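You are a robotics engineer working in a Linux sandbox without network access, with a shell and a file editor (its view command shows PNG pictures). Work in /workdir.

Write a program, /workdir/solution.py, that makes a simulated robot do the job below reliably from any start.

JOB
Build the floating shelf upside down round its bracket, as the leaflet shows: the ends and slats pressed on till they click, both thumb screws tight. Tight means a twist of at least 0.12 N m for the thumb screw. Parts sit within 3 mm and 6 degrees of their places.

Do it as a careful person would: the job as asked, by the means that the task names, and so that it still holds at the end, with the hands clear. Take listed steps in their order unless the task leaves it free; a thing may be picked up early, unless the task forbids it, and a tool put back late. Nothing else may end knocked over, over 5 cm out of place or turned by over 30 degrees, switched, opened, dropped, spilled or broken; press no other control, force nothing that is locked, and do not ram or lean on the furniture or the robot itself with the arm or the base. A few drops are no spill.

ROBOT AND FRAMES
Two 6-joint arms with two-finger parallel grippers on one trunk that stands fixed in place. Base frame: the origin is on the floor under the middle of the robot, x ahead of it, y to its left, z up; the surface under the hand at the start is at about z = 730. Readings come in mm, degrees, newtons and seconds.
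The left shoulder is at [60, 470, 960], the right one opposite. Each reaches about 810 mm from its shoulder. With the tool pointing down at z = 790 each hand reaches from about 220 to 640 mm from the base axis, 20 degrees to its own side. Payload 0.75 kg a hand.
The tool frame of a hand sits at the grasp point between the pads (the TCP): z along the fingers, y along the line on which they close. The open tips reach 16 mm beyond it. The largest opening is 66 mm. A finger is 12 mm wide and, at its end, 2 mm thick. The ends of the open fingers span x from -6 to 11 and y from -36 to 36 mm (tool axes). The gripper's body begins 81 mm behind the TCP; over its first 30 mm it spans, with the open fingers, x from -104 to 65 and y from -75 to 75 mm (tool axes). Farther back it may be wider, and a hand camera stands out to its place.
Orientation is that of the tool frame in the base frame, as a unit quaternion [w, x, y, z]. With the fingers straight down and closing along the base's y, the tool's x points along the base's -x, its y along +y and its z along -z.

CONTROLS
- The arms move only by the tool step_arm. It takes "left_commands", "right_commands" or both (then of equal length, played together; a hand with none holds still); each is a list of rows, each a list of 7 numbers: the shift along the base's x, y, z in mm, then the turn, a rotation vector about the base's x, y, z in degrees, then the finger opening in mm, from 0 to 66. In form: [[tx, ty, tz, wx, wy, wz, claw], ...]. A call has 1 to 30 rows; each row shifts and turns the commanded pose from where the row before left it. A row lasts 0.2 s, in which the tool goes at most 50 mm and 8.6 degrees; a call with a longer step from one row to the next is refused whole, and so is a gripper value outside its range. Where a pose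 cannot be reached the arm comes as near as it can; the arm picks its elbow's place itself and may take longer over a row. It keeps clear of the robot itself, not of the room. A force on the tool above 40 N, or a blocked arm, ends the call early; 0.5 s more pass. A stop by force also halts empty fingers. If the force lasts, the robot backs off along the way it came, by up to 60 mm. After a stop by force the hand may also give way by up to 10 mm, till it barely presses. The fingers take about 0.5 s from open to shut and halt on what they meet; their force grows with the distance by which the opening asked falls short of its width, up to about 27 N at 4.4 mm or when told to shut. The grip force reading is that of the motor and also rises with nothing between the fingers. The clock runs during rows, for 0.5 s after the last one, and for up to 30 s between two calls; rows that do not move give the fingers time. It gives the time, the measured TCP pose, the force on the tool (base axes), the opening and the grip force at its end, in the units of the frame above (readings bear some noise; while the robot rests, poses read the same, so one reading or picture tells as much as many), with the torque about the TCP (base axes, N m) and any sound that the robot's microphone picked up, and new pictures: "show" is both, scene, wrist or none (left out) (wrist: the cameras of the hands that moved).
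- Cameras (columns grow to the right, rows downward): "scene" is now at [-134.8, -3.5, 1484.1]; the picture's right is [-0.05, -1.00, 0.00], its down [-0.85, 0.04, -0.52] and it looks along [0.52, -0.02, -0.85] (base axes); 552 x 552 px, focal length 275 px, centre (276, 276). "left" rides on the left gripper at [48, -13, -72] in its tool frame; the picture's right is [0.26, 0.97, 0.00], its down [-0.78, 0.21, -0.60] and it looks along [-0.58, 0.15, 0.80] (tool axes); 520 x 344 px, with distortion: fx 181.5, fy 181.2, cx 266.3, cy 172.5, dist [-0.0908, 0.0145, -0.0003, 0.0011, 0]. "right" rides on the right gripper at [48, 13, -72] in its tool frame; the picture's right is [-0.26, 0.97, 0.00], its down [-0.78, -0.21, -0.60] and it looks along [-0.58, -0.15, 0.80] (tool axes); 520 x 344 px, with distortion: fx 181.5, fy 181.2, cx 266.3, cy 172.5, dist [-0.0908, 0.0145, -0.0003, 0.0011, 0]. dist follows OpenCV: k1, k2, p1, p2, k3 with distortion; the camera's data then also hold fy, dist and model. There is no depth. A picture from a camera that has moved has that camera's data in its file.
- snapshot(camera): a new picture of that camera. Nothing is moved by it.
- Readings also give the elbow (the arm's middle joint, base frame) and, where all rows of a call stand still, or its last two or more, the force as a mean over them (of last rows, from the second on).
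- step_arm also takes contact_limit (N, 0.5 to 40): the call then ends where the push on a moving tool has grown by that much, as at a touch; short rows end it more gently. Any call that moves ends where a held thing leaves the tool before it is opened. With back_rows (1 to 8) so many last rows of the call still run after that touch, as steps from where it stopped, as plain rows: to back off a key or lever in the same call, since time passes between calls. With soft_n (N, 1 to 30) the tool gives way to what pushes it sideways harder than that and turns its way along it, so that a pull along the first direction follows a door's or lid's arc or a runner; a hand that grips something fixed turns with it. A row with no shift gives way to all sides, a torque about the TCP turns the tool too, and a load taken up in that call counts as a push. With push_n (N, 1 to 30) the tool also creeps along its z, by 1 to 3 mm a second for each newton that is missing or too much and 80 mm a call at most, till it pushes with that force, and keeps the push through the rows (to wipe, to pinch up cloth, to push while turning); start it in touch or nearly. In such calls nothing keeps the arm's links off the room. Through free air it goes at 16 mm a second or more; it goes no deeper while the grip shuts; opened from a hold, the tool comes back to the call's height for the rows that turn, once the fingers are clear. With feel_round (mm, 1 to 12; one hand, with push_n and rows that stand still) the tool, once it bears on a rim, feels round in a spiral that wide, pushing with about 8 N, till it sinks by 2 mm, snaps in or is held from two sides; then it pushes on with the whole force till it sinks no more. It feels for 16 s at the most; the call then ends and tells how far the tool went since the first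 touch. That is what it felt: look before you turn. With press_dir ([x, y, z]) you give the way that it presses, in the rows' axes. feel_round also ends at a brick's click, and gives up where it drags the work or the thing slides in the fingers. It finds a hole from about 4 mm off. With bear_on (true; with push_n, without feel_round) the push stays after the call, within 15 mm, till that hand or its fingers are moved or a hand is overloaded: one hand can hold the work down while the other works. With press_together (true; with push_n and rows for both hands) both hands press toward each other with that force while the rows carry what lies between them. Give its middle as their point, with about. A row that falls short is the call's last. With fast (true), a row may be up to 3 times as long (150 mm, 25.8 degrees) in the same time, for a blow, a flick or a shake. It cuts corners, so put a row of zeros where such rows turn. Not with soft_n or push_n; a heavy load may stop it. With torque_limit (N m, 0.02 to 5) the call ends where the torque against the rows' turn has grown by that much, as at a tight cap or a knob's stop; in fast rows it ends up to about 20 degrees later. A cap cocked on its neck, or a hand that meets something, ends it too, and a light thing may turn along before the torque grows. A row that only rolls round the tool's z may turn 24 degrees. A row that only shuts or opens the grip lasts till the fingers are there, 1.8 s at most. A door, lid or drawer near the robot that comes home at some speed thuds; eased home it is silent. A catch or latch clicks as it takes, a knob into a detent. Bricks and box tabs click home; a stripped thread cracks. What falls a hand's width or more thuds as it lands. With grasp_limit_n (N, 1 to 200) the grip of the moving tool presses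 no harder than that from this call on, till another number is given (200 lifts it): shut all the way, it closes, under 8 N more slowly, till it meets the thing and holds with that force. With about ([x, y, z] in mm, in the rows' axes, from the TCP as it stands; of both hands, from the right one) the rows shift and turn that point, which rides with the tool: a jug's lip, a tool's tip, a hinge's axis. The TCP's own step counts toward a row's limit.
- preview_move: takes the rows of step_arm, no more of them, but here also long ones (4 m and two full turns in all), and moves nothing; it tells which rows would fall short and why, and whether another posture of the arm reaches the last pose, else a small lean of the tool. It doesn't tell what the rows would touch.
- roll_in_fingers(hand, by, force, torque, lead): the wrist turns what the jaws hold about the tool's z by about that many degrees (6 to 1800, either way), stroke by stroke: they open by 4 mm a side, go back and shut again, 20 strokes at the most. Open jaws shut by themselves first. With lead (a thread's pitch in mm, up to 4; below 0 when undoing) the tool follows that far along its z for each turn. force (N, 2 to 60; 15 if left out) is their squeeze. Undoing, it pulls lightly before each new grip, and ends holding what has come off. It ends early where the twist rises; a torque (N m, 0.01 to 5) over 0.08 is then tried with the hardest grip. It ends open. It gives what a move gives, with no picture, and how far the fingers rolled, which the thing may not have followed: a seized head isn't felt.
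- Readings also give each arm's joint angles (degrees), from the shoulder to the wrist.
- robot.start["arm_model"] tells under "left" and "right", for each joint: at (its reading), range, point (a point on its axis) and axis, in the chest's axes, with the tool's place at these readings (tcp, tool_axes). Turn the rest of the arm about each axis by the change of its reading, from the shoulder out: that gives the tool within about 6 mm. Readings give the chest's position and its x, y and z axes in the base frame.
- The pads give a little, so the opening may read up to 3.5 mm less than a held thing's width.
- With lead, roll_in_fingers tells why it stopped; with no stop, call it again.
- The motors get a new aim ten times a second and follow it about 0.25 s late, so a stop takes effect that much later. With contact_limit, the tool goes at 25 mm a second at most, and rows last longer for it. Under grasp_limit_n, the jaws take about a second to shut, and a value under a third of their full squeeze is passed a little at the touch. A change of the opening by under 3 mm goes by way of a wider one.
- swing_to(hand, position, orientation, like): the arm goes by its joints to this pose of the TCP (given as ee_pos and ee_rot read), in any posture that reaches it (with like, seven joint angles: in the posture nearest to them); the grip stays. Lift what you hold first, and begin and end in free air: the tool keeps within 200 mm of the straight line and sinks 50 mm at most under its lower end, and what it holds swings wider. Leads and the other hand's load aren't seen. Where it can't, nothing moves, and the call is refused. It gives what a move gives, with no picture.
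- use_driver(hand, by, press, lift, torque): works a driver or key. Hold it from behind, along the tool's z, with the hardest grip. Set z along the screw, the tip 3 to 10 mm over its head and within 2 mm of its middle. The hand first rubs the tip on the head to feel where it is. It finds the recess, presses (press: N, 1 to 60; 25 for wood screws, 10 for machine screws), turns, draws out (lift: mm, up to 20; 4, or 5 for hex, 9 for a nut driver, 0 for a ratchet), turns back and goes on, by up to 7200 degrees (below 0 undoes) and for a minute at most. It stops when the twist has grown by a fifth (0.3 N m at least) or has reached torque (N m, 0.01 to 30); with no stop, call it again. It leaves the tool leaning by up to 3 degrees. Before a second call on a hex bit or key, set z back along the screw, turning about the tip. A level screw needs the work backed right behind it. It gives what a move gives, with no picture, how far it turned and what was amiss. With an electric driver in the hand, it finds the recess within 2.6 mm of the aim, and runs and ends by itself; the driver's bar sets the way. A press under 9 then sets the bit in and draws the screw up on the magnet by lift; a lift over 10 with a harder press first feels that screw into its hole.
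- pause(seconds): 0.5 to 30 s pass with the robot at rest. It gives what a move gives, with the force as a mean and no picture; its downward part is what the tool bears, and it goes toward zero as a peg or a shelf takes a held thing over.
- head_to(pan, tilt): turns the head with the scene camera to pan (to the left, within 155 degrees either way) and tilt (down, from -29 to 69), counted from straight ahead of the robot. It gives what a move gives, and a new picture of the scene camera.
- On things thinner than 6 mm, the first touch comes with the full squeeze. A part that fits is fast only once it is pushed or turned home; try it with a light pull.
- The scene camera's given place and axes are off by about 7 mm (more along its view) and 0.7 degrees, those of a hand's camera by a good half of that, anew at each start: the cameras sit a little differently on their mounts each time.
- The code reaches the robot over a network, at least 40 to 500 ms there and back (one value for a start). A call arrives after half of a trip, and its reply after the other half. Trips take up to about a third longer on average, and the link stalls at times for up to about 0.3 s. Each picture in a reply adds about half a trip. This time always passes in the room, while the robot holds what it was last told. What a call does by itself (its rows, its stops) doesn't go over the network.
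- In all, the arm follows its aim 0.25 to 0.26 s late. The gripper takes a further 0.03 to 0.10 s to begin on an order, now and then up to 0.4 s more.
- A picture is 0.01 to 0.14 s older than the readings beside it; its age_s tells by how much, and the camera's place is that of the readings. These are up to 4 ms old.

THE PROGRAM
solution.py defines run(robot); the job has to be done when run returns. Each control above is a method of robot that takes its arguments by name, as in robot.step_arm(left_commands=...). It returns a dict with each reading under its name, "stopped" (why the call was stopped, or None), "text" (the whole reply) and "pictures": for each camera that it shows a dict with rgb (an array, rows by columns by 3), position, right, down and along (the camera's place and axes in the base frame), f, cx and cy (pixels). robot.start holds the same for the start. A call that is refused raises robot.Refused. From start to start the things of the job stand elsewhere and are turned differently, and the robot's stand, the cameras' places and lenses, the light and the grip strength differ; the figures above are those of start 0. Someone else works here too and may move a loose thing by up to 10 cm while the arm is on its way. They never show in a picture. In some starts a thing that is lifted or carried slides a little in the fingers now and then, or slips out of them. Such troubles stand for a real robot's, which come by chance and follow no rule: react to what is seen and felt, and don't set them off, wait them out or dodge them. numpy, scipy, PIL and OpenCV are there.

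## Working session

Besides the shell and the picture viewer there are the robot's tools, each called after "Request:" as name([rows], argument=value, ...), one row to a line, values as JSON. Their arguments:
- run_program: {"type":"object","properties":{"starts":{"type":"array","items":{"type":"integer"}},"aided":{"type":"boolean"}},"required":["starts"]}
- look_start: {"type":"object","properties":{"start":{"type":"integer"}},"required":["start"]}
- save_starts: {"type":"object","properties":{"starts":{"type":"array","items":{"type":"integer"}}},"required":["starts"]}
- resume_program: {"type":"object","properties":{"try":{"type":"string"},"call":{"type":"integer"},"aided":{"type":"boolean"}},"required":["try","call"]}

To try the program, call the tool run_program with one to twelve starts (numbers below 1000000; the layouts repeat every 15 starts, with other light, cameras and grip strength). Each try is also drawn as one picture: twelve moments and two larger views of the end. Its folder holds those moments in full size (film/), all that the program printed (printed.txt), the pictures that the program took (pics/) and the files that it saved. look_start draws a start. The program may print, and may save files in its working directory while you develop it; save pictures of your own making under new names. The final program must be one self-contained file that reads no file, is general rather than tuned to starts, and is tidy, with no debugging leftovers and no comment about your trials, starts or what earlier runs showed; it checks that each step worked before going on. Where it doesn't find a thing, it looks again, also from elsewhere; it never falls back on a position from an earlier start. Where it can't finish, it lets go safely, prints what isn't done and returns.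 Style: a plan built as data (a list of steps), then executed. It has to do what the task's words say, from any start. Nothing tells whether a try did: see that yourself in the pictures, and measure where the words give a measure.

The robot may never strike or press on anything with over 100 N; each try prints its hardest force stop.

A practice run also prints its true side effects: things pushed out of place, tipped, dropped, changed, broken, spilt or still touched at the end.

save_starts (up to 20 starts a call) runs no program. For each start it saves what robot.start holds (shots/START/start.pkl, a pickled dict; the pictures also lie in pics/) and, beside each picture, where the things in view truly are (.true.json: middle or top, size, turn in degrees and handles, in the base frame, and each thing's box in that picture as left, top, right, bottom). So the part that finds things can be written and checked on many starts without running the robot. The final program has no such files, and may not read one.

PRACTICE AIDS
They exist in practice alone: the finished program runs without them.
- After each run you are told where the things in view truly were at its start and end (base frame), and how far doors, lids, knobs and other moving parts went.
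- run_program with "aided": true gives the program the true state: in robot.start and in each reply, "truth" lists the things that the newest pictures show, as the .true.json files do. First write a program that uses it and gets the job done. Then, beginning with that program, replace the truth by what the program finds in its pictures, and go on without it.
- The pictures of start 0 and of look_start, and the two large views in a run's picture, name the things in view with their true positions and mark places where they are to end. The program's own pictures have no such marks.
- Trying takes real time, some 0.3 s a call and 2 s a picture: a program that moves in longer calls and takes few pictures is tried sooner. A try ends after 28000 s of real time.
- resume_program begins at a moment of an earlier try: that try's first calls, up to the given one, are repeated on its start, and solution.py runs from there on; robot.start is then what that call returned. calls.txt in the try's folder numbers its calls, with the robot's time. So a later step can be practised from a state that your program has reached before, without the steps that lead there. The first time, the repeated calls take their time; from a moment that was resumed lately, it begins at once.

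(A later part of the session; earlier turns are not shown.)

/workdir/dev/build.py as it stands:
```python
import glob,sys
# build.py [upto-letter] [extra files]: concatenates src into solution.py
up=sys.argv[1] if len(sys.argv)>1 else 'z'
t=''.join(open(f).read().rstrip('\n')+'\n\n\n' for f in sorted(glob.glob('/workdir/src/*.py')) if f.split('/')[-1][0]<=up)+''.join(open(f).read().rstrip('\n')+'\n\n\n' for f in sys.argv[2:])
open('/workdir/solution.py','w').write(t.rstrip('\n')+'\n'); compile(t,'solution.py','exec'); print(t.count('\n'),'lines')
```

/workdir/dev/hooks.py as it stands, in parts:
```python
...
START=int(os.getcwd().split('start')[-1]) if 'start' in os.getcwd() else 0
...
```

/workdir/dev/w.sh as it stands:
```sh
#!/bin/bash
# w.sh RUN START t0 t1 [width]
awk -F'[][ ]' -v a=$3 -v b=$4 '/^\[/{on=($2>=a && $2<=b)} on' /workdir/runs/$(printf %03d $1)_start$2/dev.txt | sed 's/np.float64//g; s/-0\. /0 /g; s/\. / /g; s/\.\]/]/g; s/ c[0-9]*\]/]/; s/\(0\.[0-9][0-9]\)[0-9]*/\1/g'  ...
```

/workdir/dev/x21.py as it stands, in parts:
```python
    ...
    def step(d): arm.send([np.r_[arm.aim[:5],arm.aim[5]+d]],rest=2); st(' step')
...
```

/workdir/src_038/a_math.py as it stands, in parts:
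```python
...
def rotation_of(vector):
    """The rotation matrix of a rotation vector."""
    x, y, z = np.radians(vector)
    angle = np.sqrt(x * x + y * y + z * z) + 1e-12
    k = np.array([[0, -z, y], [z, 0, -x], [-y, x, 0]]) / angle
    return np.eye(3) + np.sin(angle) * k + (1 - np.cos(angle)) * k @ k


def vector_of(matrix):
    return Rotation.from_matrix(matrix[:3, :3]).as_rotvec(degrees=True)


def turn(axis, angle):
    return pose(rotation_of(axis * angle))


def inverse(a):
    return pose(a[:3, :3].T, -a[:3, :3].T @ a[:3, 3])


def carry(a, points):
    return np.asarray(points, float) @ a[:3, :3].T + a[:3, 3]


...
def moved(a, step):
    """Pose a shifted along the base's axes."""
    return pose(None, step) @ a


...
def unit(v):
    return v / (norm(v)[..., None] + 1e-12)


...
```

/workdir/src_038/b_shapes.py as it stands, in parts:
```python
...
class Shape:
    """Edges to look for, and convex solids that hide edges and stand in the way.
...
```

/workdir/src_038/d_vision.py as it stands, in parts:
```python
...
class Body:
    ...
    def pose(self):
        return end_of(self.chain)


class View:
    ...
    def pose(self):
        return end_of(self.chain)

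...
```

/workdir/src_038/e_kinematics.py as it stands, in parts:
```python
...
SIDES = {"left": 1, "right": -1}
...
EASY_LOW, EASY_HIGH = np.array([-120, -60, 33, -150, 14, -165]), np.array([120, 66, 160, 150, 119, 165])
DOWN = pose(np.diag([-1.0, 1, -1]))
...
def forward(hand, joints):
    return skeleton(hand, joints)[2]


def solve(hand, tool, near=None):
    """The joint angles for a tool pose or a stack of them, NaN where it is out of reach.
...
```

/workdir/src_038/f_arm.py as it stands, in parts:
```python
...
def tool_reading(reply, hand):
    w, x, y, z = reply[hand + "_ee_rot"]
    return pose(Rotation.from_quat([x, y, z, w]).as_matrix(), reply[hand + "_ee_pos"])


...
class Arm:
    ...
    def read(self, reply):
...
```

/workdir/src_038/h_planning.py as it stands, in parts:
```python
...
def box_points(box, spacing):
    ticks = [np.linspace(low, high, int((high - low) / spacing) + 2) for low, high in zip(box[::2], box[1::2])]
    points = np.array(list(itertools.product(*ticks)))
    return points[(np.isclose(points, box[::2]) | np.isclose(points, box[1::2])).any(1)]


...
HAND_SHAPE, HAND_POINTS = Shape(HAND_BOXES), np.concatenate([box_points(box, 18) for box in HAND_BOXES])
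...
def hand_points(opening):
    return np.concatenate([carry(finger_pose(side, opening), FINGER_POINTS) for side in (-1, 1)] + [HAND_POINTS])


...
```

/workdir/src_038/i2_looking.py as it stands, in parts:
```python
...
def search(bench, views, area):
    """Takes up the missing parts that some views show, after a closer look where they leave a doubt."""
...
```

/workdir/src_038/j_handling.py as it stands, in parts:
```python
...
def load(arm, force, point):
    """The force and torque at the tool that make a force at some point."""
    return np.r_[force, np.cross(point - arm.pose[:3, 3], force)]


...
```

View /workdir/pics/a.png

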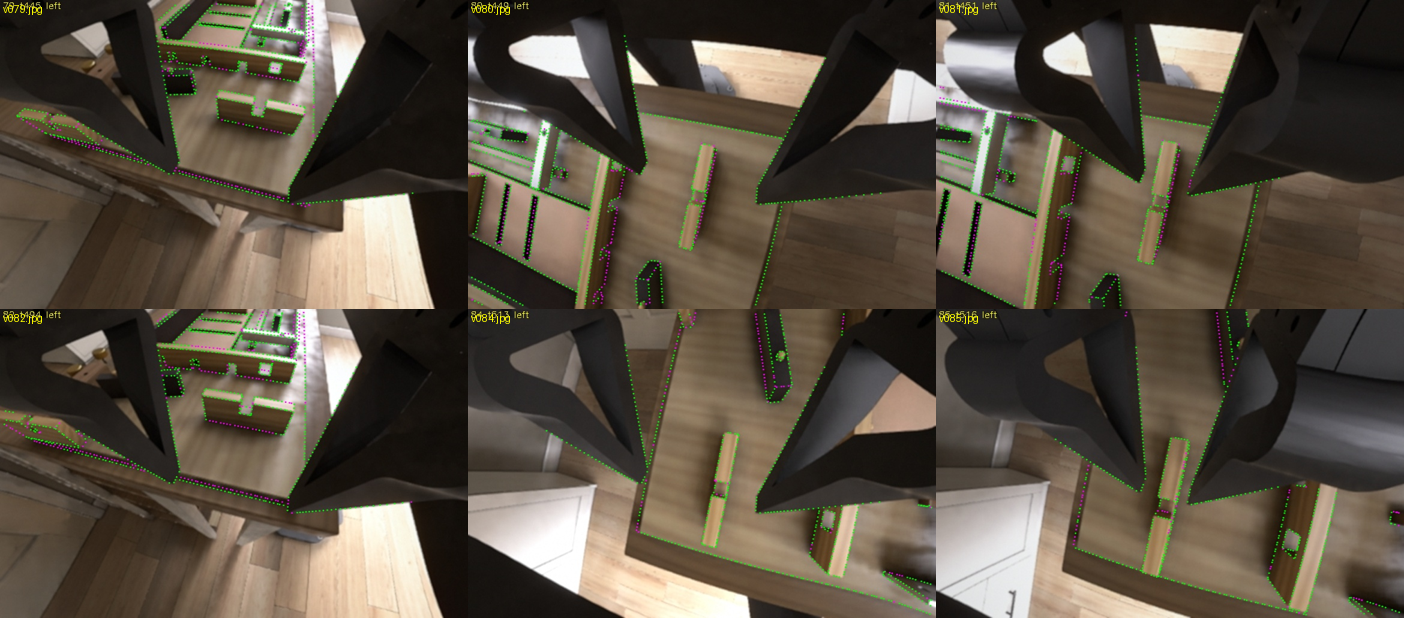

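```bash
cd /workdir; cat > /tmp/a.py <<'E'
exec(open('/workdir/dev/lib.py').read())
CL=pickle.load(open('runs/038_start9/cl.pkl','rb'))
for i,c in enumerate(CL):
    if c[8]:
        for c in CL[i-5:i+2]:
            print(c[0],c[1],len(c[2].get('left_commands',[])),c[3],c[4],c[8] and c[8][:30],c[9],forward(c[0],c[4])[:3,3])
        c=CL[i]; T=forward('left',c[3])
        for r in c[2]['left_commands']:
            T=pose(rotation_of(np.array(r[3:6]))@T[:3,:3],T[:3,3]+r[:3]); print(T[:3,3],T[:3,2],T[:3,0],solve('left',T))
E
python /tmp/a.py; grep "robot's body" runs/017_start0/dev.txt runs/023_start9/dev.txt | head -5 | cut -c1-250
```

```text
left step_arm 15 [-64.19   6.1  126.19  65.58  45.55  70.83] [-33.97  15.48 118.03  34.7   81.38  26.06] None [-5.9, 3.8, 0.9] [342.7 415.1 888.3]
left step_arm 16 [-33.97  15.48 118.03  34.7   81.38  26.06] [-35.29  10.79 116.52  11.9   66.2   36.54] None [5.4, -4.4, -1.6] [334.1 322.2 870.6]
left step_arm 6 [-35.29  10.79 116.52  11.9   66.2   36.54] [-35.53   4.87 124.87   8.06  56.47  48.35] None [5.5, -4.1, -1.6] [313.7 317.5 864.8]
left step_arm 6 [-35.53   4.87 124.87   8.06  56.47  48.35] [-34.91   6.91 127.4    6.86  49.22  52.07] None [1.1, -2.0, 3.7] [315.1 314.  842.5]
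left step_arm 4 [-34.91   6.91 127.4    6.86  49.22  52.07] [-33.92  12.08 127.12   8.21  47.45  52.2 ] None [-6.4, 3.1, 2.2] [316.7 322.7 816.4]
left step_arm 23 [-33.92  12.08 127.12   8.21  47.45  52.2 ] [-24.13  36.18 107.75   0.65  64.8   -5.18] stopped in row 18 (left hand): [5.6, -1.6, 7.0] [340.  346.8 749.3]
left step_arm 3 [-24.13  36.18 107.75   0.65  64.8   -5.18] [-24.09  36.1  107.86   0.58  64.64  -5.1 ] None [3.8, -2.1, 5.8] [340.  346.8 749.3]
[314.5 326.1 811.3] [-0.06  0.16 -0.99] [-0.03  0.99  0.16] [-33.41  13.23 126.9    7.74  48.05  48.9 ]
[320.7 330.1 801.7] [-0.1   0.18 -0.98] [-0.16  0.97  0.2 ] [-32.21  16.66 124.4    7.75  49.81  42.18]
[326.2 333.8 792.4] [-0.14  0.2  -0.97] [-0.29  0.93  0.24] [-30.99  19.92 121.92   7.45  51.6   35.54]
[328.5 335.5 787.8] [-0.16  0.21 -0.96] [-0.36  0.9   0.26] [-30.4   21.49 120.72   7.2   52.48  32.19]
[330.8 337.2 783.2] [-0.19  0.22 -0.96] [-0.42  0.86  0.28] [-29.78  23.04 119.5    6.89  53.36  28.91]
[332.8 338.7 778.8] [-0.21  0.22 -0.95] [-0.48  0.83  0.3 ] [-29.18  24.52 118.32   6.5   54.24  25.58]
[334.8 340.2 774.4] [-0.23  0.22 -0.95] [-0.53  0.78  0.32] [-28.55  25.99 117.14   6.06  55.1   22.31]
[336.3 341.6 770. ] [-0.25  0.22 -0.94] [-0.59  0.74  0.33] [-27.95  27.39 116.04   5.58  55.91  18.94]
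[337.8 343.  765.6] [-0.27  0.22 -0.94] [-0.64  0.68  0.35] [-27.32  28.78 114.94   5.04  56.7   15.63]
[338.9 344.1 761.3] [-0.3   0.22 -0.93] [-0.69  0.63  0.37] [-26.74  30.1  113.92   4.45  57.44  12.23]
[340.  345.2 757. ] [-0.32  0.22 -0.92] [-0.73  0.57  0.38] [-26.13  31.4  112.9    3.8   58.16   8.87]
[340.8 346.1 752.8] [-0.34  0.21 -0.92] [-0.77  0.5   0.4 ] [-25.54  32.65 111.93   3.12  58.85   5.45]
[341.6 347.  748.6] [-0.36  0.21 -0.91] [-0.8   0.43  0.41] [-24.93  33.89 110.98   2.39  59.5    2.06]
[342.  347.5 744.6] [-0.38  0.2  -0.9 ] [-0.83  0.36  0.43] [-24.39  35.04 110.1    1.62  60.12  -1.45]
[342.4 348.  740.6] [-0.4   0.19 -0.9 ] [-0.85  0.29  0.44] [-23.82  36.17 109.26   0.81  60.68  -4.92]
[342.3 348.3 736.6] [-0.42  0.18 -0.89] [-0.87  0.21  0.45] [-23.3   37.25 108.51  -0.04  61.17  -8.49]
[342.2 348.6 732.6] [-0.43  0.17 -0.89] [-0.88  0.13  0.46] [-22.75  38.3  107.81  -0.92  61.6  -12.03]
[341.9 348.5 728.7] [-0.45  0.15 -0.88] [-0.88  0.05  0.46] [-22.25  39.33 107.13  -1.86  62.02 -15.67]
[341.6 348.4 724.8] [-0.47  0.14 -0.87] [-0.88 -0.03  0.47] [-21.73  40.31 106.51  -2.82  62.36 -19.28]
[340.9 347.9 721.1] [-0.48  0.13 -0.87] [-0.87 -0.11  0.47] [-21.29  41.24 105.95  -3.81  62.67 -23.03]
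[340.2 347.4 717.4] [-0.5   0.11 -0.86] [-0.86 -0.19  0.47] [-20.82  42.13 105.46  -4.84  62.9  -26.74]
[339.1 346.7 713.8] [-0.51  0.09 -0.85] [-0.84 -0.27  0.47] [-20.4   42.96 105.08  -5.89  63.05 -30.53]
[339.1 346.7 713.8] [-0.51  0.09 -0.85] [-0.84 -0.27  0.47] [-20.4   42.96 105.08  -5.89  63.05 -30.53]
right step_arm 0 [  41.72   31.64   95.16   -2.11   54.37 -159.29] [42.06 31.16 96.14 -2.66 53.24 80.75] None [-4.7, -4.2, -0.3] [ 394.  -178.6  804.5]
right step_arm 0 [42.06 31.16 96.14 -2.66 53.24 80.75] [ 42.11  31.16  95.68  -2.6   54.38 159.89] None [-4.8, -4.7, -0.2] [ 393.  -178.9  806.4]
right step_arm 0 [ 42.11  31.16  95.68  -2.6   54.38 159.89] [ 42.06  31.21  95.57  -2.45  54.43 160.27] None [-2.6, -1.3, 1.0] [ 393.3 -178.6  806.5]
right step_arm 0 [ 42.06  31.21  95.57  -2.45  54.43 160.27] [  41.75   31.2    95.78   -1.95   53.96 -159.57] None [-2.0, -2.4, -0.4] [ 394.1 -179.2  805.6]
right step_arm 0 [  41.75   31.2    95.78   -1.95   53.96 -159.57] [  41.74   31.25   95.64   -1.96   54.05 -160.05] None [-2.9, -4.4, 0.4] [ 394.5 -178.9  805.8]
right step_arm 0 [  41.74   31.25   95.64   -1.96   54.05 -160.05] [41.8  31.15 96.02 -2.27 52.65 16.21] stopped in row 25 (right hand) [-3.1, -2.4, 1.6] [ 396.7 -177.4  805. ]
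right step_arm 0 [41.8  31.15 96.02 -2.27 52.65 16.21] [41.81 31.11 96.07 -2.46 52.58 15.65] None [0.6, -0.3, 0.3] [ 397.  -177.7  805.1]
runs/017_start0/dev.txt:[206 c111]  >> step_arm None right hand out of reach, approached as far as the arm can: row 2 (row 2: the arm would meet the robot's body; short by 3.0 mm and 0.0 degrees)
runs/017_start0/dev.txt:[207 c112]  >> step_arm None right hand out of reach, approached as far as the arm can: row 1 (row 1: the arm would meet the robot's body; short by 4.0 mm and 0.0 degrees)
runs/017_start0/dev.txt:[208 c113]  >> step_arm None right hand out of reach, approached as far as the arm can: row 2 (row 2: the arm would meet the robot's body; short by 4.0 mm and 0.0 degrees)
runs/017_start0/dev.txt:[209 c114]  >> step_arm None right hand out of reach, approached as far as the arm can: row 1 (row 1: the arm would meet the robot's body; short by 3.0 mm and 0.0 degrees)
runs/023_start9/dev.txt:[164 c100]  >> step_arm None right hand out of reach, approached as far as the arm can: row 2 (row 2: the arm would meet the robot's body; short by 6.0 mm and 0.0 degrees)Traceback (most recent call last):
  File "/tmp/a.py", line 8, in <module>
    for r in c[2]['left_commands']:
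             ~~~~^^^^^^^^^^^^^^^^^
KeyError: 'left_commands'
```

View /workdir/start0/pics/000_scene.png

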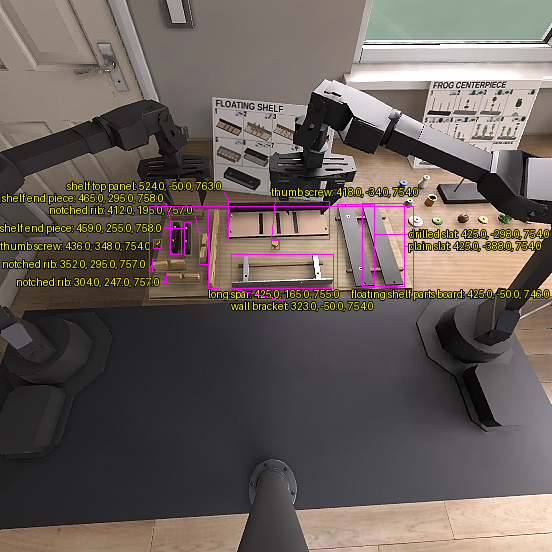

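```bash
cd /workdir; cat > dev/x23.py <<'E'
import pickle
def run(robot):
    rng=np.random.default_rng(1); out=[]
    for k in range(260):
        hand='left' if k%3 else 'right'; s=SIDES[hand]; here=tool_reading(robot.start,hand)
        while True:
            R=turn(Z,rng.uniform(-180,180))@turn(Y,rng.uniform(0,55))@turn(Z,rng.uniform(-180,180))@DOWN
            mode=rng.random()<0.7
            p=np.array([440,s*rng.uniform(-30,460),rng.uniform(745,850)]) if mode else np.array([rng.uniform(170,330),s*rng.uniform(0,400),960])
            d=np.array([-9.,0,0]) if mode else np.array([0,0,-8.])
            T=pose(R[:3,:3],p); q=np.array([solve(hand,moved(T,d*j)) for j in (0,10,18)])
            if ((q>EASY_LOW)&(q<EASY_HIGH)).all(): break
        rows=[[*map(float,p-here[:3,3]),*map(float,vector_of(T@inverse(here))),66.0 if k%2 else 15.0]]+[[*d,0,0,0,66.0 if k%2 else 15.0]]*28
        try: r=robot.preview_move(**{hand+'_commands':rows}); t=r['text']
        except robot.Refused as e: t='REF '+str(e)
        out.append((hand,T,d,t,k%2)); pickle.dump(out,open('pv.pkl','wb'))
E
python dev/build.py h dev/x23.py
```

```text
1255 lines
```

Request:
run_program(starts=[0], aided=true)

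```text
start 0: the program ran to its end; ended at 75 s after 260 calls; force stops 0; side effects: none; picture: runs/039_start0/film.png
truly, at the start (base frame, mm): notched rib middle [412.0, 195.0, 757.0], turned -92.0 degrees; notched rib middle [304.0, 247.0, 757.0], turned -4.0 degrees; notched rib middle [352.0, 295.0, 757.0], turned -175.0 degrees; long spar middle [425.0, 165.0, 755.0], turned 0.0 degrees; wall bracket middle [323.0, -50.0, 754.0], turned -90.0 degrees; shelf end piece middle [459.0, 255.0, 758.0], turned 96.0 degrees; shelf end piece middle [465.0, 295.0, 758.0], turned -88.0 degrees; plain slat middle [425.0, -388.0, 754.0], turned 0.0 degrees; drilled slat middle [425.0, -298.0, 754.0], turned 0.0 degrees; thumb screw middle [436.0, 348.0, 754.0], turned -176.0 degrees; thumb screw middle [418.0, -34.0, 754.0], turned -84.0 degrees; floating shelf parts board middle [425.0, -50.0, 746.0], turned -90.0 degrees; shelf top panel middle [524.0, -50.0, 763.0], turned -90.0 degrees
truly, at the end (base frame, mm): notched rib middle [412.0, 195.0, 757.0], turned -92.0 degrees; notched rib middle [304.0, 247.0, 757.0], turned -4.0 degrees; notched rib middle [352.0, 295.0, 757.0], turned -175.0 degrees; long spar middle [425.0, 165.0, 755.0], turned 0.0 degrees; wall bracket middle [323.0, -50.0, 754.0], turned -90.0 degrees; shelf end piece middle [459.0, 255.0, 758.0], turned 96.0 degrees; shelf end piece middle [465.0, 295.0, 758.0], turned -88.0 degrees; plain slat middle [425.0, -388.0, 754.0], turned 0.0 degrees; drilled slat middle [425.0, -298.0, 754.0], turned 0.0 degrees; thumb screw middle [436.0, 348.0, 754.0], turned -176.0 degrees; thumb screw middle [418.0, -34.0, 754.0], turned -84.0 degrees; floating shelf parts board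 middle [425.0, -50.0, 746.0], turned -90.0 degrees; shelf top panel middle [524.0, -50.0, 763.0], turned -90.0 degrees
```

```bash
cd /workdir; cat > /tmp/a.py <<'E'
exec(open('/workdir/dev/lib.py').read())
P=pickle.load(open('runs/039_start0/pv.pkl','rb'))
for p in P[:4]: print(p[0],p[1][:3,3],p[2],p[3][:500],'\n')
print(collections.Counter(re.sub(r'[\d.\-]+','#',re.sub(r'row \d+(, )?','',p[3]))[:110] for p in P).most_common(6))
E
python /tmp/a.py
```

```text
right [ 440.   -339.22  801.51] [-9.  0.  0.] right hand would fall short: row 25, 26, 27, 28, 29 (row 25: the arm would meet the robot's body; short by 8.0 mm and 0.0 degrees; no clear posture reaches the last pose from here) 

left [440.   207.74 847.98] [-9.  0.  0.] left hand would fall short: row 29 (row 29: the arm would meet the robot's body; short by 8.0 mm and 0.0 degrees; no clear posture reaches the last pose from here; it does with the tool turned by [-14.0, 4.0, 0.0] degrees about the base axes) 

left [440.    48.72 846.84] [-9.  0.  0.] every row is in reach 

right [ 268.08 -366.92  960.  ] [ 0.  0. -8.] every row is in reach 

[('every row is in reach', 59), ('left hand would fall short: #, #, #, #, #, #, #, #, #, #, #, #, #, #, #, #, #, #, #, #, #, #, #, #, #, #, #, #', 23), ("left hand would fall short: #, # (: the arm would meet the robot's body; short by # mm and # degrees; no clear", 20), ("left hand would fall short: #, #, # (: the arm would meet the robot's body; short by # mm and # degrees; no cl", 15), ("left hand would fall short: #, #, #, # (: the arm would meet the robot's body; short by # mm and # degrees; no", 15), ("left hand would fall short: #, #, #, #, # (: the arm would meet the robot's body; short by # mm and # degrees;", 11)]
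```

```bash
cd /workdir; cat > /tmp/a.py <<'E'
exec(open('/workdir/dev/lib.py').read())
from scipy.optimize import least_squares
P=pickle.load(open('runs/039_start0/pv.pkl','rb'))
B=[]
for h,T,d,t,o in P:
    m=re.search(r"row (\d+): the arm would meet the robot's body; short by ([\d.]+) mm and ([\d.]+)",t)
    if m and int(m[1])>1: B.append((h,moved(T,d*(int(m[1])-1)-unit(d)*float(m[2])),d,o))
print(len(B), sum(b[2][2]!=0 for b in B))
def model(x,T):
    xf,zt,r=x[:3]; box=[x[3],x[4],-x[5],x[5],x[6],x[7]]
    pts=np.r_[box_points(box,8) if 0 else np.array([[a,b,c] for a in np.linspace(box[0],box[1],15) for b in np.linspace(box[2],box[3],9) for c in np.linspace(box[4],box[5],6)]),hand_points(40)[:-len(HAND_POINTS)][::5]]
    w=carry(T,pts); return np.hypot(np.maximum(w[:,0]-xf,0),np.maximum(w[:,2]-zt,0)).min()+np.minimum(np.maximum(w[:,0]-xf,w[:,2]-zt).min(),0)
for xf,zt in ((165,830),(175,830),(160,850)):
    d=np.array([np.maximum((w:=carry(b[1],hand_points(40)))[:,0]-xf,w[:,2]-zt).min() for b in B]); print(xf,zt,np.percentile(d,[0,5,25,50,75,95,100]))
f=lambda x:np.array([model(x,b[1])-x[2] for b in B])
r=least_squares(lambda x:np.r_[f(x),(x-x0)*.02],x0:=np.array([165,840,10,-104,65,75,-125,-81.]),loss='soft_l1',diff_step=1e-2); print(r.x,np.percentile(f(r.x),[0,5,25,50,75,95,100]))
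e=f(r.x)
for k in np.argsort(-abs(e))[:14]: print(e[k].round(),B[k][1][:3,3],'z',B[k][1][:3,2],'x',B[k][1][:3,0],B[k][2][0],solve(B[k][0],B[k][1]).round())
pickle.dump(B,open('/tmp/B.pkl','wb'))
E
python /tmp/a.py
```

```text
167 40
165 830 [-24.58 -13.81   4.    13.2   17.98  25.18  30.32]
175 830 [-34.58 -18.53   0.47   6.98  10.63  18.45  23.04]
160 850 [-44.5  -21.36  -3.81   7.74  17.11  24.19  30.78]
[ 212.55  855.67  -22.77  -57.09   40.91   52.56 -142.25  -69.39] [-20.47  -8.99  -4.23   0.     3.25   8.52  26.5 ]
26.0 [310.   214.25 748.88] z [ 0.21  0.4  -0.89] x [0.91 0.25 0.32] -9.0 [-58.  35. 109.  29.  54.  83.]
-20.0 [ 243.   -284.34  785.  ] z [ 0.25  0.77 -0.58] x [-0.96  0.27 -0.04] -9.0 [  13.   28.  163.  126.   60. -104.]
-17.0 [232.   -28.06 758.72] z [-0.06 -0.5  -0.86] x [-0.82 -0.47  0.33] -9.0 [-65.  40.  98. -46.  22. -59.]
15.0 [294.    92.61 755.55] z [ 0.14  0.42 -0.9 ] x [0.84 0.43 0.33] -9.0 [-66.  48.  78.  18.  74.  76.]
15.0 [231.   434.11 845.98] z [ 0.17 -0.4  -0.9 ] x [-0.86 -0.51  0.06] -9.0 [ 18. -19. 161. -40.  42.  17.]
-15.0 [221.43 224.38 751.  ] z [-0.12  0.42 -0.9 ] x [0.96 0.28 0.  ] 0.0 [-61.  33. 114.   7.  59.  98.]
12.0 [203.   452.96 839.97] z [-0.77  0.11 -0.63] x [0.12 0.99 0.02] -9.0 [ -7.  18. 132.   0.  80.  89.]
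-12.0 [ 240.   -203.66  753.51] z [ 0.02 -0.04 -1.  ] x [ 0.67 -0.74  0.04] -9.0 [ 57.  23. 126.  -4.  32. -72.]
-12.0 [ 198.39 -195.65  818.  ] z [-0.37  0.69 -0.62] x [0.63 0.68 0.38] 0.0 [ 33.  19. 142.  79.  53.  86.]
-11.0 [273.37 209.05 803.  ] z [ 0.59 -0.15 -0.79] x [-0.51  0.69 -0.51] 0.0 [ -68.   14.  143.   92.   30. -107.]
-11.0 [ 198.   -433.74  760.86] z [-0.53  0.01 -0.85] x [-0.83 -0.2   0.52] -9.0 [  8.  21. 143.   6.  48.  -9.]
10.0 [ 229.   -423.81  749.7 ] z [-0.18 -0.72 -0.67] x [-0.98  0.15  0.1 ] -9.0 [ 43.  34. 134. -29.  58.  74.]
-10.0 [200.   401.74 770.35] z [-0.76 -0.03 -0.65] x [-0.64 -0.12  0.76] -9.0 [-12.  31. 131. -12.  67. -10.]
9.0 [310.   251.1  841.12] z [ 0.69  0.39 -0.61] x [0.35 0.56 0.75] -9.0 [-69.  21. 128.  62.  63.  17.]
```

```bash
cd /workdir; cat > /tmp/a.py <<'E'
exec(open('/workdir/dev/lib.py').read())
B=pickle.load(open('/tmp/B.pkl','rb'))
for extra in ([],[(-35,35,-35,35,-230,-125)],[(-45,45,-45,45,-230,-125)]):
  pts=np.concatenate([hand_points(40)]+[box_points(b,30) for b in extra]); best=[]
  for xf in range(160,215,5):
    for zt in range(825,880,5):
        S=Shape([(-300,xf,-800,800,700,zt)]+[(-100,xf,s*470-110,s*470+110,zt,1000) for s in (1,-1)])
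        d=np.array([np.maximum((w:=carry(b[1],pts))[:,0]-xf,w[:,2]-np.where(abs(abs(w[:,1])-470)<110,1000,zt)).min() for b in B])
        if d.max()<=1: best.append((-np.median(d),xf,zt,np.percentile(d,[0,25,75,95,100])))
  print(extra,*sorted(best,key=lambda b:b[0])[:3],sep='\n')
for s in (12,0,9,10):
  for n in (40,50,60,70,80,85):
    d=pickle.load(open(f'/workdir/runs/038_start{s}/v{n:03d}.pkl','rb')); print(s,n,d['hand'],d['errors'][:11],d['tool'][:3,3]-forward(d['hand'],d['joints'])[:3,3])
E
python /tmp/a.py
```

```text
[]
(np.float64(15.906026803241105), 200, 835, array([-98.65, -34.17,  -8.67,  -4.  ,   0.61]))
(np.float64(16.673036706227265), 200, 840, array([-98.65, -36.38, -10.86,  -6.82,  -0.38]))
(np.float64(18.246550737697987), 200, 845, array([-98.65, -37.33, -12.42,  -8.89,  -1.96]))
[(-35, 35, -35, 35, -230, -125)]
(np.float64(15.906026803241105), 200, 835, array([-98.65, -34.17,  -8.67,  -4.  ,   0.61]))
(np.float64(16.673036706227265), 200, 840, array([-98.65, -36.38, -10.86,  -6.82,  -0.38]))
(np.float64(18.246550737697987), 200, 845, array([-98.65, -37.33, -12.42,  -8.89,  -1.96]))
[(-45, 45, -45, 45, -230, -125)]
(np.float64(15.906026803241105), 200, 835, array([-98.65, -34.17,  -8.67,  -4.  ,   0.61]))
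(np.float64(16.673036706227265), 200, 840, array([-98.65, -36.38, -10.86,  -6.82,  -0.38]))
(np.float64(18.246550737697987), 200, 845, array([-98.65, -37.33, -12.42,  -8.89,  -1.96]))
12 40 right [ -1.32   0.17  -0.21   0.23   1.93  -0.6  -19.41   5.81   0.11  -0.14  -0.19] [-12.43  -4.47  -0.08]
12 50 left [-1.74 -0.3   0.05  0.51  1.71 -2.54  4.16  8.14  0.89  0.1   0.25] [-6.43  1.98  3.82]
12 60 left [-1.74 -0.36  0.06  0.52  1.73 -2.53  4.29  7.97  0.72  0.11  0.3 ] [-5.4   1.21  2.86]
12 70 left [-1.74 -0.34  0.02  0.53  1.75 -2.56  4.13  7.99  0.66  0.11  0.3 ] [-6.64  2.16  0.09]
12 80 left [-1.73 -0.33  0.    0.54  1.73 -2.55  3.87  8.01  0.67  0.11  0.3 ] [-13.71   4.54   0.22]
12 85 right [ -1.33   0.15  -0.22   0.26   2.02  -0.59 -19.22   5.79  -0.3   -0.15  -0.23] [-14.2   -5.89  -0.25]
0 40 left [-0.36 -0.15  0.32 -2.1   0.21 -0.59 22.25 16.03  1.15 -0.03 -0.02] [12.75 11.14  1.57]
0 50 right [-1.24 -0.23 -0.57  1.45 -0.84 -0.3   0.34 11.68  1.83 -0.07  0.59] [10.11  8.22  3.29]
0 60 right [-1.21 -0.22 -0.5   1.46 -0.9  -0.3   0.44 11.43  1.58 -0.05  0.53] [ 7.33 13.73  2.3 ]
0 70 left [-0.36 -0.13  0.29 -2.09  0.22 -0.59 22.09 15.91  1.05 -0.02 -0.04] [13.54 12.46  0.13]
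0 80 left [-0.37 -0.11  0.2  -2.07  0.31 -0.62 21.92 15.92  0.62 -0.04 -0.06] [15.46  8.12  2.65]
0 85 left [-0.38 -0.06  0.19 -2.06  0.3  -0.63 21.84 16.04  0.63 -0.06 -0.09] [12.35 13.09 -0.72]
9 40 right [-0.81 -0.13  0.24  1.8  -0.66  1.81 -2.3   8.17 -1.13  0.21 -0.03] [-1.55  7.18 -1.12]
9 50 left [-0.38  0.03 -0.16 -0.9  -0.98 -1.04  2.13 12.22  0.61  0.2  -0.19] [-1.    4.35  0.  ]
9 60 right [-0.83 -0.21  0.31  1.78 -0.73  1.8  -2.47  8.53 -0.79  0.14 -0.  ] [-0.79  8.    0.42]
9 70 right [-0.82 -0.16  0.26  1.76 -0.69  1.83 -2.66  8.44 -0.95  0.15 -0.05] [-0.38  9.4   0.65]
9 80 left [-0.35  0.04 -0.   -0.92 -1.16 -0.99  2.06 11.96  1.29  0.2  -0.21] [-2.45  9.25 -1.37]
9 85 left [-0.36  0.05 -0.   -0.92 -1.16 -0.99  2.13 12.09  1.31  0.19 -0.21] [ 2.91  6.18 -0.89]
10 40 left [ -0.43  -0.21   0.02   1.37  -1.08  -1.24 -13.44 -15.37   0.92   0.47   0.03] [ -9.98 -15.91  -0.02]
10 50 right [ -0.04  -0.19  -0.35   0.02  -1.54   3.25 -17.62 -15.05   0.08   0.1    0.23] [-13.45  -8.99   3.3 ]
10 60 left [ -0.49  -0.15  -0.05   1.44  -1.05  -1.29 -13.43 -14.66   1.02   0.41   0.09] [-10.48 -11.96  -1.66]
10 70 left [ -0.5   -0.11  -0.09   1.45  -1.02  -1.31 -13.62 -14.37   0.68   0.37   0.07] [-11.28 -17.95  -0.08]
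10 80 left [ -0.52  -0.08  -0.12   1.46  -1.01  -1.31 -13.75 -14.19   0.55   0.35   0.05] [-12.85 -15.93  -1.77]
10 85 left [ -0.51  -0.06  -0.1    1.48  -1.02  -1.31 -13.81 -14.22   0.54   0.32   0.04] [-10.74 -15.96   0.56]
```

```bash
cd /workdir; dev/w.sh 38 10 834 1125 170 | grep -v ' look .*panel:' | head -90
```

```text
[834] STEP press the drilled slat on
[834] LEG drilled slat 2.44 right Stop [6 0 17 0 -162 -0] [446.12 -40.58 781] -89.92
[844]  look 149 r 0.3s [-0.4 0.1 0.3 -0.1 0 -0.1] P0.64/99 B0.46/373 drilled slat:0.86/126[1 -0.1 0 0 0 -0] E[-9.5 -14.6 0] t0.0/0
[849]  look 150 r 0.1s [0 0.4 0.2 -0.2 0.1 0] P0.63/82 B0.46/319 drilled slat:0.85/179[-0.3 0.1 0 0 0 -0.1] E[-9.8 -14.4 0] t0.0/0
[851]  look 151 r 0.2s [-0.3 0.3 -0.2 -0.1 0 -0.1] P0.59/91 B0.51/240 drilled slat:0.84/185[0.5 0.1 0 0 0 -0.1] E[-9.3 -14.3 0] t0.0/0
[861] at drilled slat [-0.79 -1.36 -0.89 -0.09 0.02 0.07]
[865]  look 152 r 0.2s [-0.1 0.4 -0.2 -0.1 -0.1 0.1] P0.64/50 B0.47/188 drilled slat:0.91/188[-0.1 -0.1 0.1 -0.2 -0.4 -0] E[-9.9 -13.8 -0.2] t0.8/1
[872]  look 154 r 0.2s [0.3 -0.4 0 -0.2 0.1 -0.1] P0.91/57 B0.66/270 drilled slat:0.85/187[-0.1 0 0.2 -0.1 0 0] E[-11.5 -15 1] t3.5/4
[874]  look 155 r 0.2s [0 -0.3 -0.1 -0.1 0.1 -0] P0.92/58 B0.61/316 drilled slat:0.86/188[-0.1 0 0.1 -0.1 0 0] E[-11.1 -14.7 0.8] t3.5/4
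[876] hover [0 -0.5 8] [0.05 -0.64 8.35]
[877]  bear (0, 0) 2.50 [0.4 -0.6 5.9 3.4 -0.1 -0.1] d(456,-26,789)y-90t4
[880]  bear [0.57 -0.57] 3 [0.8 -0.2 5.1 3.2 0.1 -0.1] d(456,-25,788)y-90t3
[882]  bear [0.99 -0.99] 3 [0.7 0.3 5.1 3.5 0 -0.1] d(457,-25,788)y-90t3
[884]  bear [1.41 -1.41] 3 [0.8 -0.1 5.2 3.5 0 -0.3] d(456,-25,789)y-90t3
[887]  bear [0.71 -0.71] 3 [1.2 0.1 5.2 3.3 0 -0] d(457,-25,789)y-90t3
[888]  bear [1.22 0.08] 1 [3.4 0.8 6.8 0.3 0.2 -0.1] d(457,-23,790)y-90t0
[892]  look 158 r 0.3s [-0.1 -0.1 -0.4 -0.1 0 -0] P0.75/73 B0.62/410 drilled slat:0.90/177[-1.4 0.5 4.7 0 0.4 -0] E[-11 -15.5 -1.3] t0.4/0
[892] FINAL drilled slat [-1.43 0.45 4.73 -0.04 0.37 -0.01] high 5.84 ((0.90), 177)
[904] press 5 [0.57 -0.8 5.42] s(513,-26,784)y-90t0 s(457,-23,790)y-90t0
[905] press 9 [0.78 -0.71 5.39] s(513,-26,784)y-90t0 s(457,-23,790)y-90t0
[907] press 14 [0.78 -0.81 5.29] s(513,-26,784)y-90t0 s(457,-23,789)y-90t0
[908] press 20 [0.99 -0.82 5.22] s(513,-26,784)y-90t0 s(457,-23,789)y-90t0
[929] press 5 [-0.09 -1.59 6.13] s(513,-26,784)y-90t0 s(458,-23,790)y-90t0
[930] press 9 [-0.08 -1.49 6.13] s(513,-26,784)y-90t0 s(458,-23,789)y-90t0
[932] press 14 [-0.18 -1.3 6.03] s(513,-26,784)y-90t0 s(457,-22,789)y-90t1
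[933] press 20 [-0.15 -1.3 6.11] s(513,-26,784)y-90t0 s(457,-22,789)y-90t0
[938] TROUBLE press the drilled slat on the drilled slat did not click 
[942] STEP press the drilled slat on
[942] LEG drilled slat 7.72 right Stop [34 0 18 0 180 0] [443.6 -37.27 781] -90.90
[965]  look 165 r 0.2s [-0.1 0.2 0.9 -0.2 0 -0.1] P0.48/165 B0.60/367 drilled slat:0.65/130[-0.7 1.8 0 0 0 0.8] E[-11.3 -13.4 -1.3] t0.4/0
[970]  look 166 r 0.2s [0.9 -0.3 0.3 -0.1 0.2 -0.1] P0.91/55 B0.60/324 drilled slat:0.85/133[0.8 -1 0 0 0 -0.6] E[-11.6 -15.2 -1.3] t0.4/0
[972]  look 167 r 0.2s [0.3 -0.5 -0.4 -0.1 0.1 -0] P0.83/54 B0.57/353 drilled slat:0.79/149[0.2 -0.3 0 0 0 -0.1] E[-11.7 -16 -1.3] t0.4/0
[976] at drilled slat [-0.88 0.21 -0.25 0.04 0 0.26]
[981]  look 168 r 0.1s [0.3 0.4 -0.6 -0.1 0.1 0] P0.92/57 B0.61/168 drilled slat:0.80/144[0 -0.2 0.4 -0.3 -0.1 0.1] E[-11.2 -15.6 -0.3] t0.6/0
[985]  look 170 r 0.1s [0.2 -0.4 -0.1 -0.1 0.1 -0] P0.91/57 B0.54/229 drilled slat:0.81/143[-0.2 0.1 0.3 0 0.1 -0] E[-11 -15.8 0.6] t3.7/5
[987]  look 171 r 0.3s [0 -0.4 0.1 -0.1 0.1 -0] P0.91/56 B0.60/313 drilled slat:0.81/144[-0.2 0.1 0.2 0 0.1 0] E[-11.8 -15 0.7] t3.8/5
[989] hover [0 -0.5 8] [-0.72 -0.91 8.32]
[990]  bear (0, 0) 2.50 [0 -0.9 5.3 3.1 -0.3 0] d(456,-25,789)y-90t4
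[993]  bear [0.57 -0.57] 3 [-0.5 -0.1 4 3.2 -0.2 -0.1] d(457,-25,789)y-90t3
[995]  bear [0.99 -0.99] 3 [-0.6 0 3.8 3.5 -0.1 0] d(457,-25,788)y-90t3
[997]  bear [1.41 -1.41] 3 [-0.5 0.2 4 3.7 0.1 0] d(457,-25,788)y-90t3
[1000]  bear [0.71 -0.71] 3 [-0.4 0.2 4 3.4 0 0] d(457,-25,789)y-90t3
[1001]  bear [-0.39 0.22] 1 [1 0.4 5.7 0.2 0.2 -0] d(458,-24,790)y-90t0
[1005]  look 174 r 0.2s [-0.4 -0.1 -0.3 -0.1 0 -0] P0.78/57 B0.59/347 drilled slat:0.85/141[-1.4 0.3 5.2 -0.1 0.3 0] E[-12.2 -15.5 -0.8] t0.3/1
[1005] FINAL drilled slat [-1.44 0.31 5.16 -0.07 0.29 0.03] high 6.04 ((0.85), 141)
[1017] press 5 [-0.79 -0.46 5.62] s(513,-26,784)y-90t0 s(458,-24,790)y-90t0
[1018] press 9 [-0.46 -0.39 5.41] s(513,-26,784)y-90t0 s(458,-24,790)y-90t1
[1020] press 14 [-0.36 -0.48 5.41] s(513,-26,784)y-90t0 s(458,-24,789)y-90t1
[1021] press 20 [0.05 -0.48 5.24] s(513,-26,784)y-90t0 s(458,-23,789)y-90t0
[1042] press 5 [0.58 -0.91 5.93] s(513,-26,784)y-90t0 s(459,-23,790)y-90t0
[1043] press 9 [0.59 -0.91 5.92] s(513,-26,784)y-90t0 s(459,-23,789)y-90t0
[1045] press 14 [0.5 -0.82 5.93] s(513,-26,784)y-90t0 s(458,-23,789)y-90t0
[1046] press 20 [0.5 -0.61 5.72] s(513,-26,784)y-90t0 s(458,-23,789)y-90t1
[1051] TROUBLE press the drilled slat on the drilled slat did not click 
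[1055] STEP press the drilled slat on
[1055] LEG drilled slat 6.70 right Stop [34 0 18 0 180 0] [445.2 -37.35 781] -90.51
[1064]  look 181 r 0.2s [0 0.1 0.9 -0.1 -0.1 -0.1] P0.66/157 B0.63/470 drilled slat:0.68/125[1.3 1.2 0 0 0 0.8] E[-11 -14.2 -0.8] t0.3/1
[1068]  look 182 r 0.2s [0.8 -0.2 -0.2 -0.1 0.2 -0] P0.91/53 B0.63/324 drilled slat:0.89/133[-0.3 0 0 0 0 -0.6] E[-10.8 -14.8 -0.8] t0.3/1
[1071]  look 183 r 0.1s [0.5 -0.4 0.2 -0.1 0.1 0] P0.89/55 B0.60/353 drilled slat:0.80/149[-0.1 -0.2 0 0 0 -0.2] E[-10.9 -15.5 -0.8] t0.3/1
[1075] at drilled slat [-0.31 0.09 -0.85 0.03 0.05 0.14]
[1079]  look 184 r 0.2s [0.1 0.4 -0.7 -0.2 0.1 0] P0.92/57 B0.53/167 drilled slat:0.83/142[-0.2 -0.1 0.3 -0.3 0.2 0.1] E[-11.4 -14.9 0.4] t0.7/1
[1084]  look 186 r 0.2s [0.1 -0.5 0 0 0 -0] P0.91/57 B0.55/228 drilled slat:0.84/142[-0.1 0 0.1 -0.2 0 -0.1] E[-11.2 -15.3 1] t3.3/3
[1086]  look 187 r 0.2s [0 -0.4 0 0 0 -0] P0.90/55 B0.60/312 drilled slat:0.80/145[-0.1 0 0.1 -0.1 0 0] E[-11.8 -15 0.6] t3.3/3
[1088] hover [0 -0.5 8] [1.59 0.42 9.95]
[1089]  bear (0, 0) 2.50 [-0.1 0.7 7.5 3.7 0.1 -0.2] d(458,-25,790)y-90t4
[1091]  bear [0.57 -0.57] 3 [-1.1 -0.3 3.7 3.1 -0.5 0.1] d(457,-26,787)y-90t2
[1094]  bear [0.99 -0.99] 3 [-0.9 -0.1 3.6 3.4 -0.2 0.1] d(457,-26,787)y-90t3
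[1096]  bear [1.41 -1.41] 3 [-0.7 0.2 3.4 3.5 -0.2 0.1] d(458,-26,787)y-90t3
[1098]  bear [0.71 -0.71] 3 [-0.8 0.2 3.4 3.4 -0.3 0.1] d(458,-26,787)y-90t2
[1099]  bear [-0.75 0.19] 1 [-0.8 0.5 5.1 0 -0.1 0.1] d(458,-26,788)y-90t1
[1104]  look 189 r 0.2s [-0.1 -0.1 -0.4 -0.1 0 0] P0.91/54 B0.59/343 drilled slat:0.82/145[0.2 -0.2 1.2 0 0.2 -0.1] E[-11.4 -14.3 0.2] t0.2/0
[1104] FINAL drilled slat [0.18 -0.21 1.18 0 0.19 -0.14] high 1.74 ((0.81), 145)
[1115] press 5 [-0.43 -2.33 1.31] s(513,-26,784)y-90t0 s(457,-26,785)y-90t0
[1117]  >> step_arm heard: snap
[1117] press 9 [-0.03 -2.8 0.21] s(513,-26,784)y-90t0 s(457,-26,784)y-90t0
[1122] STEP put the right thumb screw in
[1122] LEG thumb screw 8.35 right Passing [2 3 38 90 -156 -0] [445.7 -149.35 787] -179.68
[1122]  look 193 l 0.1s [0.1 0 0.1 0 0.1 0] P0.00/0 B0.68/182 thumb screw:0.60/14[-0.5 -1.4 0.2 -0.7 -0.2 0.1] E[-13.7 -12.6 4] t176.6/180
```

```bash
cd /workdir; cat > dev/step.sh <<'E'
#!/bin/bash
# step.sh RUN START 'pattern' [width] : log of steps whose name matches
awk -v p="$3" '/ STEP /{on=($0 ~ p)} on' /workdir/runs/$(printf %03d $1)_start$2/dev.txt | grep -v 'stops so far: [0-9]*, the hardest at [0-9]* N$' | sed 's/np.float64//g; s/-0\. /0 /g; s/\. / /g; s/\.\]/]/g; s/ c[0-9]*\]/]/; s/\(0\.[0-9][0-9]\)[0-9]*/\1/g' | cut -c1-${4:-200}
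E
chmod +x dev/step.sh; for s in 0 9 10; do dev/step.sh 38 $s 'slat on' 130 | grep -v ' look \|LEG\| at ' | head -$([ $s = 10 ] && echo 24 || echo 40); done
```

```text
[809] STEP press the plain slat on
[842] hover [0 -0.5 8] [0.31 -1.71 7.81]
[843]  bear (0, 0) 2.50 [0.4 -0.6 5.5 3.2 0 0.1] p(465,-43,789)y-91t3
[846]  bear [0.57 -0.57] 3 [0.5 -1.6 3.4 3 0 -0.1] p(464,-44,787)y-91t3
[848]  bear [0.99 -0.99] 3 [0.9 -1.2 3.4 3.2 0.1 0] p(465,-43,787)y-91t3
[851]  bear [1.41 -1.41] 3 [0.9 -1.2 3.4 3.2 0.1 0] p(465,-43,787)y-91t2
[853]  bear [0.71 -0.71] 3 [1 -1.1 3.3 3.3 0.1 0.2] p(465,-43,787)y-91t3
[854]  bear [1.01 -1.12] 1 [1 -1.1 5.1 0.4 -0.2 0.1] p(465,-43,789)y-91t1
[860] FINAL plain slat [-0.16 0.13 0.25 -0.01 -0.38 -0.06] high 1.38 ((0.84), 162)
[872] press 5 [-1.55 -0.9 0.69] s(465,-44,785)y-91t0 s(425,-298,754)y0t0
[873]  >> step_arm heard: snap
[873] press 9 [-1.43 -0.7 0.6] s(464,-43,784)y-91t0 s(425,-298,754)y0t0
[880] STEP press the drilled slat on
[912] hover [0 -0.5 8] [1.26 -2.1 7.71]
[914]  bear (0, 0) 2.50 [1.9 -1.7 6.7 3.4 0.1 -0.1] d(407,-43,788)y-91t4
[916]  bear [0.57 -0.57] 3 [2.4 -1.1 5.5 3.5 0.1 0] d(408,-43,787)y-91t4
[918]  bear [0.99 -0.99] 3 [2.5 -0.9 5.3 3.9 0 0.2] d(408,-43,787)y-91t4
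[921]  bear [1.41 -1.41] 3 [2.5 -0.7 5.3 3.7 0 0.2] d(408,-43,787)y-91t4
[923]  bear [0.71 -0.71] 3 [2.5 -0.7 5.3 3.6 0.1 0] d(408,-43,787)y-91t4
[924]  bear [2.46 -0.71] 1 [3.1 -0.3 7.3 0 0.1 0.3] d(409,-42,789)y-91t0
[930] FINAL drilled slat [-0.36 -0.19 1.53 0 0.1 -0.11] high 1.82 ((0.85), 162)
[942] press 5 [-1.17 -0.91 0.62] s(464,-43,784)y-91t0 s(408,-43,785)y-91t0
[944] press 9 [-1.06 -0.81 0.52] s(464,-43,784)y-91t0 s(408,-43,785)y-91t0
[945]  >> step_arm heard: snap
[945] press 14 [-0.86 -0.81 0.42] s(464,-43,784)y-91t0 s(408,-43,784)y-91t0
[875] STEP press the plain slat on
[906] hover [0 -0.5 8] [-1.89 -2.34 6.51]
[907]  bear (0, 0) 2.50 [-0.1 -1.7 4.5 3 0 0] p(464,-66,788)y-91t2
[910]  bear [0.57 -0.57] 3 [0.4 -1.1 3.1 3.3 0.1 0.1] p(465,-65,787)y-91t3
[912]  bear [0.99 -0.99] 3 [0.6 -1 3.3 3.2 0 0.1] p(465,-65,787)y-91t3
[914]  bear [1.41 -1.41] 3 [0.9 -0.6 3.3 3.4 -0.2 0.1] p(465,-65,787)y-91t3
[917]  bear [0.71 -0.71] 3 [1 -0.5 3.2 3.3 0.1 0.1] p(465,-65,787)y-91t3
[918]  bear [1.01 -0.51] 1 [1.2 -0.7 4.9 0.1 0 0.2] p(465,-65,789)y-91t1
[922] FINAL plain slat [0.32 -0.54 0.4 0.03 -0.24 0.17] high 1.13 ((0.89), 156)
[934] press 5 [-3.44 -1.1 0.53] s(465,-65,785)y-91t0 s(425,-348,754)y0t0
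[936] press 9 [-3.04 -1 0.23] s(465,-65,784)y-91t0 s(425,-348,754)y0t0
[941] STEP press the drilled slat on
[981] hover [0 -0.5 8] [-1.25 -2.27 8.02]
[982]  bear (0, 0) 2.50 [-0.2 -1.1 5.4 -3.4 0 -0.2] d(409,-65,788)y89t3
[984]  bear [0.57 -0.57] 3 [0.2 -1.4 3.7 -3.5 0.2 0.1] d(409,-64,786)y89t3
[987]  bear [0.99 -0.99] 3 [0.5 -1.3 2.6 -3.4 0 -0.1] d(409,-64,786)y89t2
[989]  bear [1.41 -1.41] 3 [0.9 -0.9 2.2 -3.7 0 -0.1] d(409,-64,785)y89t3
[991]  bear [0.71 -0.71] 3 [0.9 -0.9 2.4 -3.5 0 -0.1] d(409,-64,785)y89t2
[992]  bear [0.9 -0.93] 1 [1.4 0.2 4.3 -0.1 0.4 -0.1] d(410,-63,787)y89t1
[997] FINAL drilled slat [0.05 -0.03 0.91 0.04 0.03 0] high 1.03 ((0.74), 152)
[1014] press 5 [-1.99 2.29 0.81] s(466,-64,784)y-91t0 s(410,-63,785)y89t0
[1016] press 9 [-1.59 1.89 0.61] s(466,-64,784)y-91t0 s(410,-63,784)y89t0
[733] STEP press the plain slat on
[763] hover [0 -0.5 8] [0.74 -1.17 7.9]
[764]  bear (0, 0) 2.50 [0.5 -0.9 6.3 3.4 0 -0] p(512,-26,789)y-90t3
[767]  bear [0.57 -0.57] 3 [0.6 -0.5 6.1 3.4 0 -0] p(513,-26,789)y-90t3
[769]  bear [0.99 -0.99] 3 [0.7 -0.4 6 3.5 -0.1 -0.1] p(513,-26,789)y-90t3
[771]  bear [1.41 -1.41] 3 [0.9 -0.2 5.8 3.5 0.1 0.1] p(513,-25,789)y-90t2
[774]  bear [0.71 -0.71] 3 [1.1 0.1 5.7 3.6 0 0.1] p(514,-25,789)y-90t3
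[775]  bear [1.1 0.12] 1 [2.4 0.9 7.9 0.1 0 0.5] p(514,-24,791)y-90t1
[780] FINAL plain slat [0.36 0.56 1.25 0 -0.19 0.22] high 1.83 ((0.58), 155)
[797] press 5 [1.21 0.39 6.39] s(515,-24,790)y-90t1 s(475,-248,754)y0t0
[798] press 9 [1.21 0.39 6.29] s(515,-24,790)y-90t1 s(475,-248,754)y0t0
[799] press 14 [1.22 0.28 6.39] s(515,-24,790)y-90t1 s(475,-248,754)y0t0
[801] press 20 [1.32 0.18 6.39] s(515,-24,790)y-90t1 s(475,-248,754)y0t0
[827] press 5 [0.44 -1.79 5.5] s(514,-24,790)y-90t10 s(475,-248,754)y0t0
[828] press 9 [0.14 -2.06 5.27] s(514,-24,790)y-90t10 s(475,-248,754)y0t0
[829]  >> step_arm heard: snap
[829] press 14 [-1.35 -2.26 0.56] s(513,-27,784)y-90t0 s(475,-248,754)y0t0
[834] STEP press the drilled slat on
[876] hover [0 -0.5 8] [0.05 -0.64 8.35]
[877]  bear (0, 0) 2.50 [0.4 -0.6 5.9 3.4 -0.1 -0.1] d(456,-26,789)y-90t4
[880]  bear [0.57 -0.57] 3 [0.8 -0.2 5.1 3.2 0.1 -0.1] d(456,-25,788)y-90t3
[882]  bear [0.99 -0.99] 3 [0.7 0.3 5.1 3.5 0 -0.1] d(457,-25,788)y-90t3
[884]  bear [1.41 -1.41] 3 [0.8 -0.1 5.2 3.5 0 -0.3] d(456,-25,789)y-90t3
[887]  bear [0.71 -0.71] 3 [1.2 0.1 5.2 3.3 0 -0] d(457,-25,789)y-90t3
```

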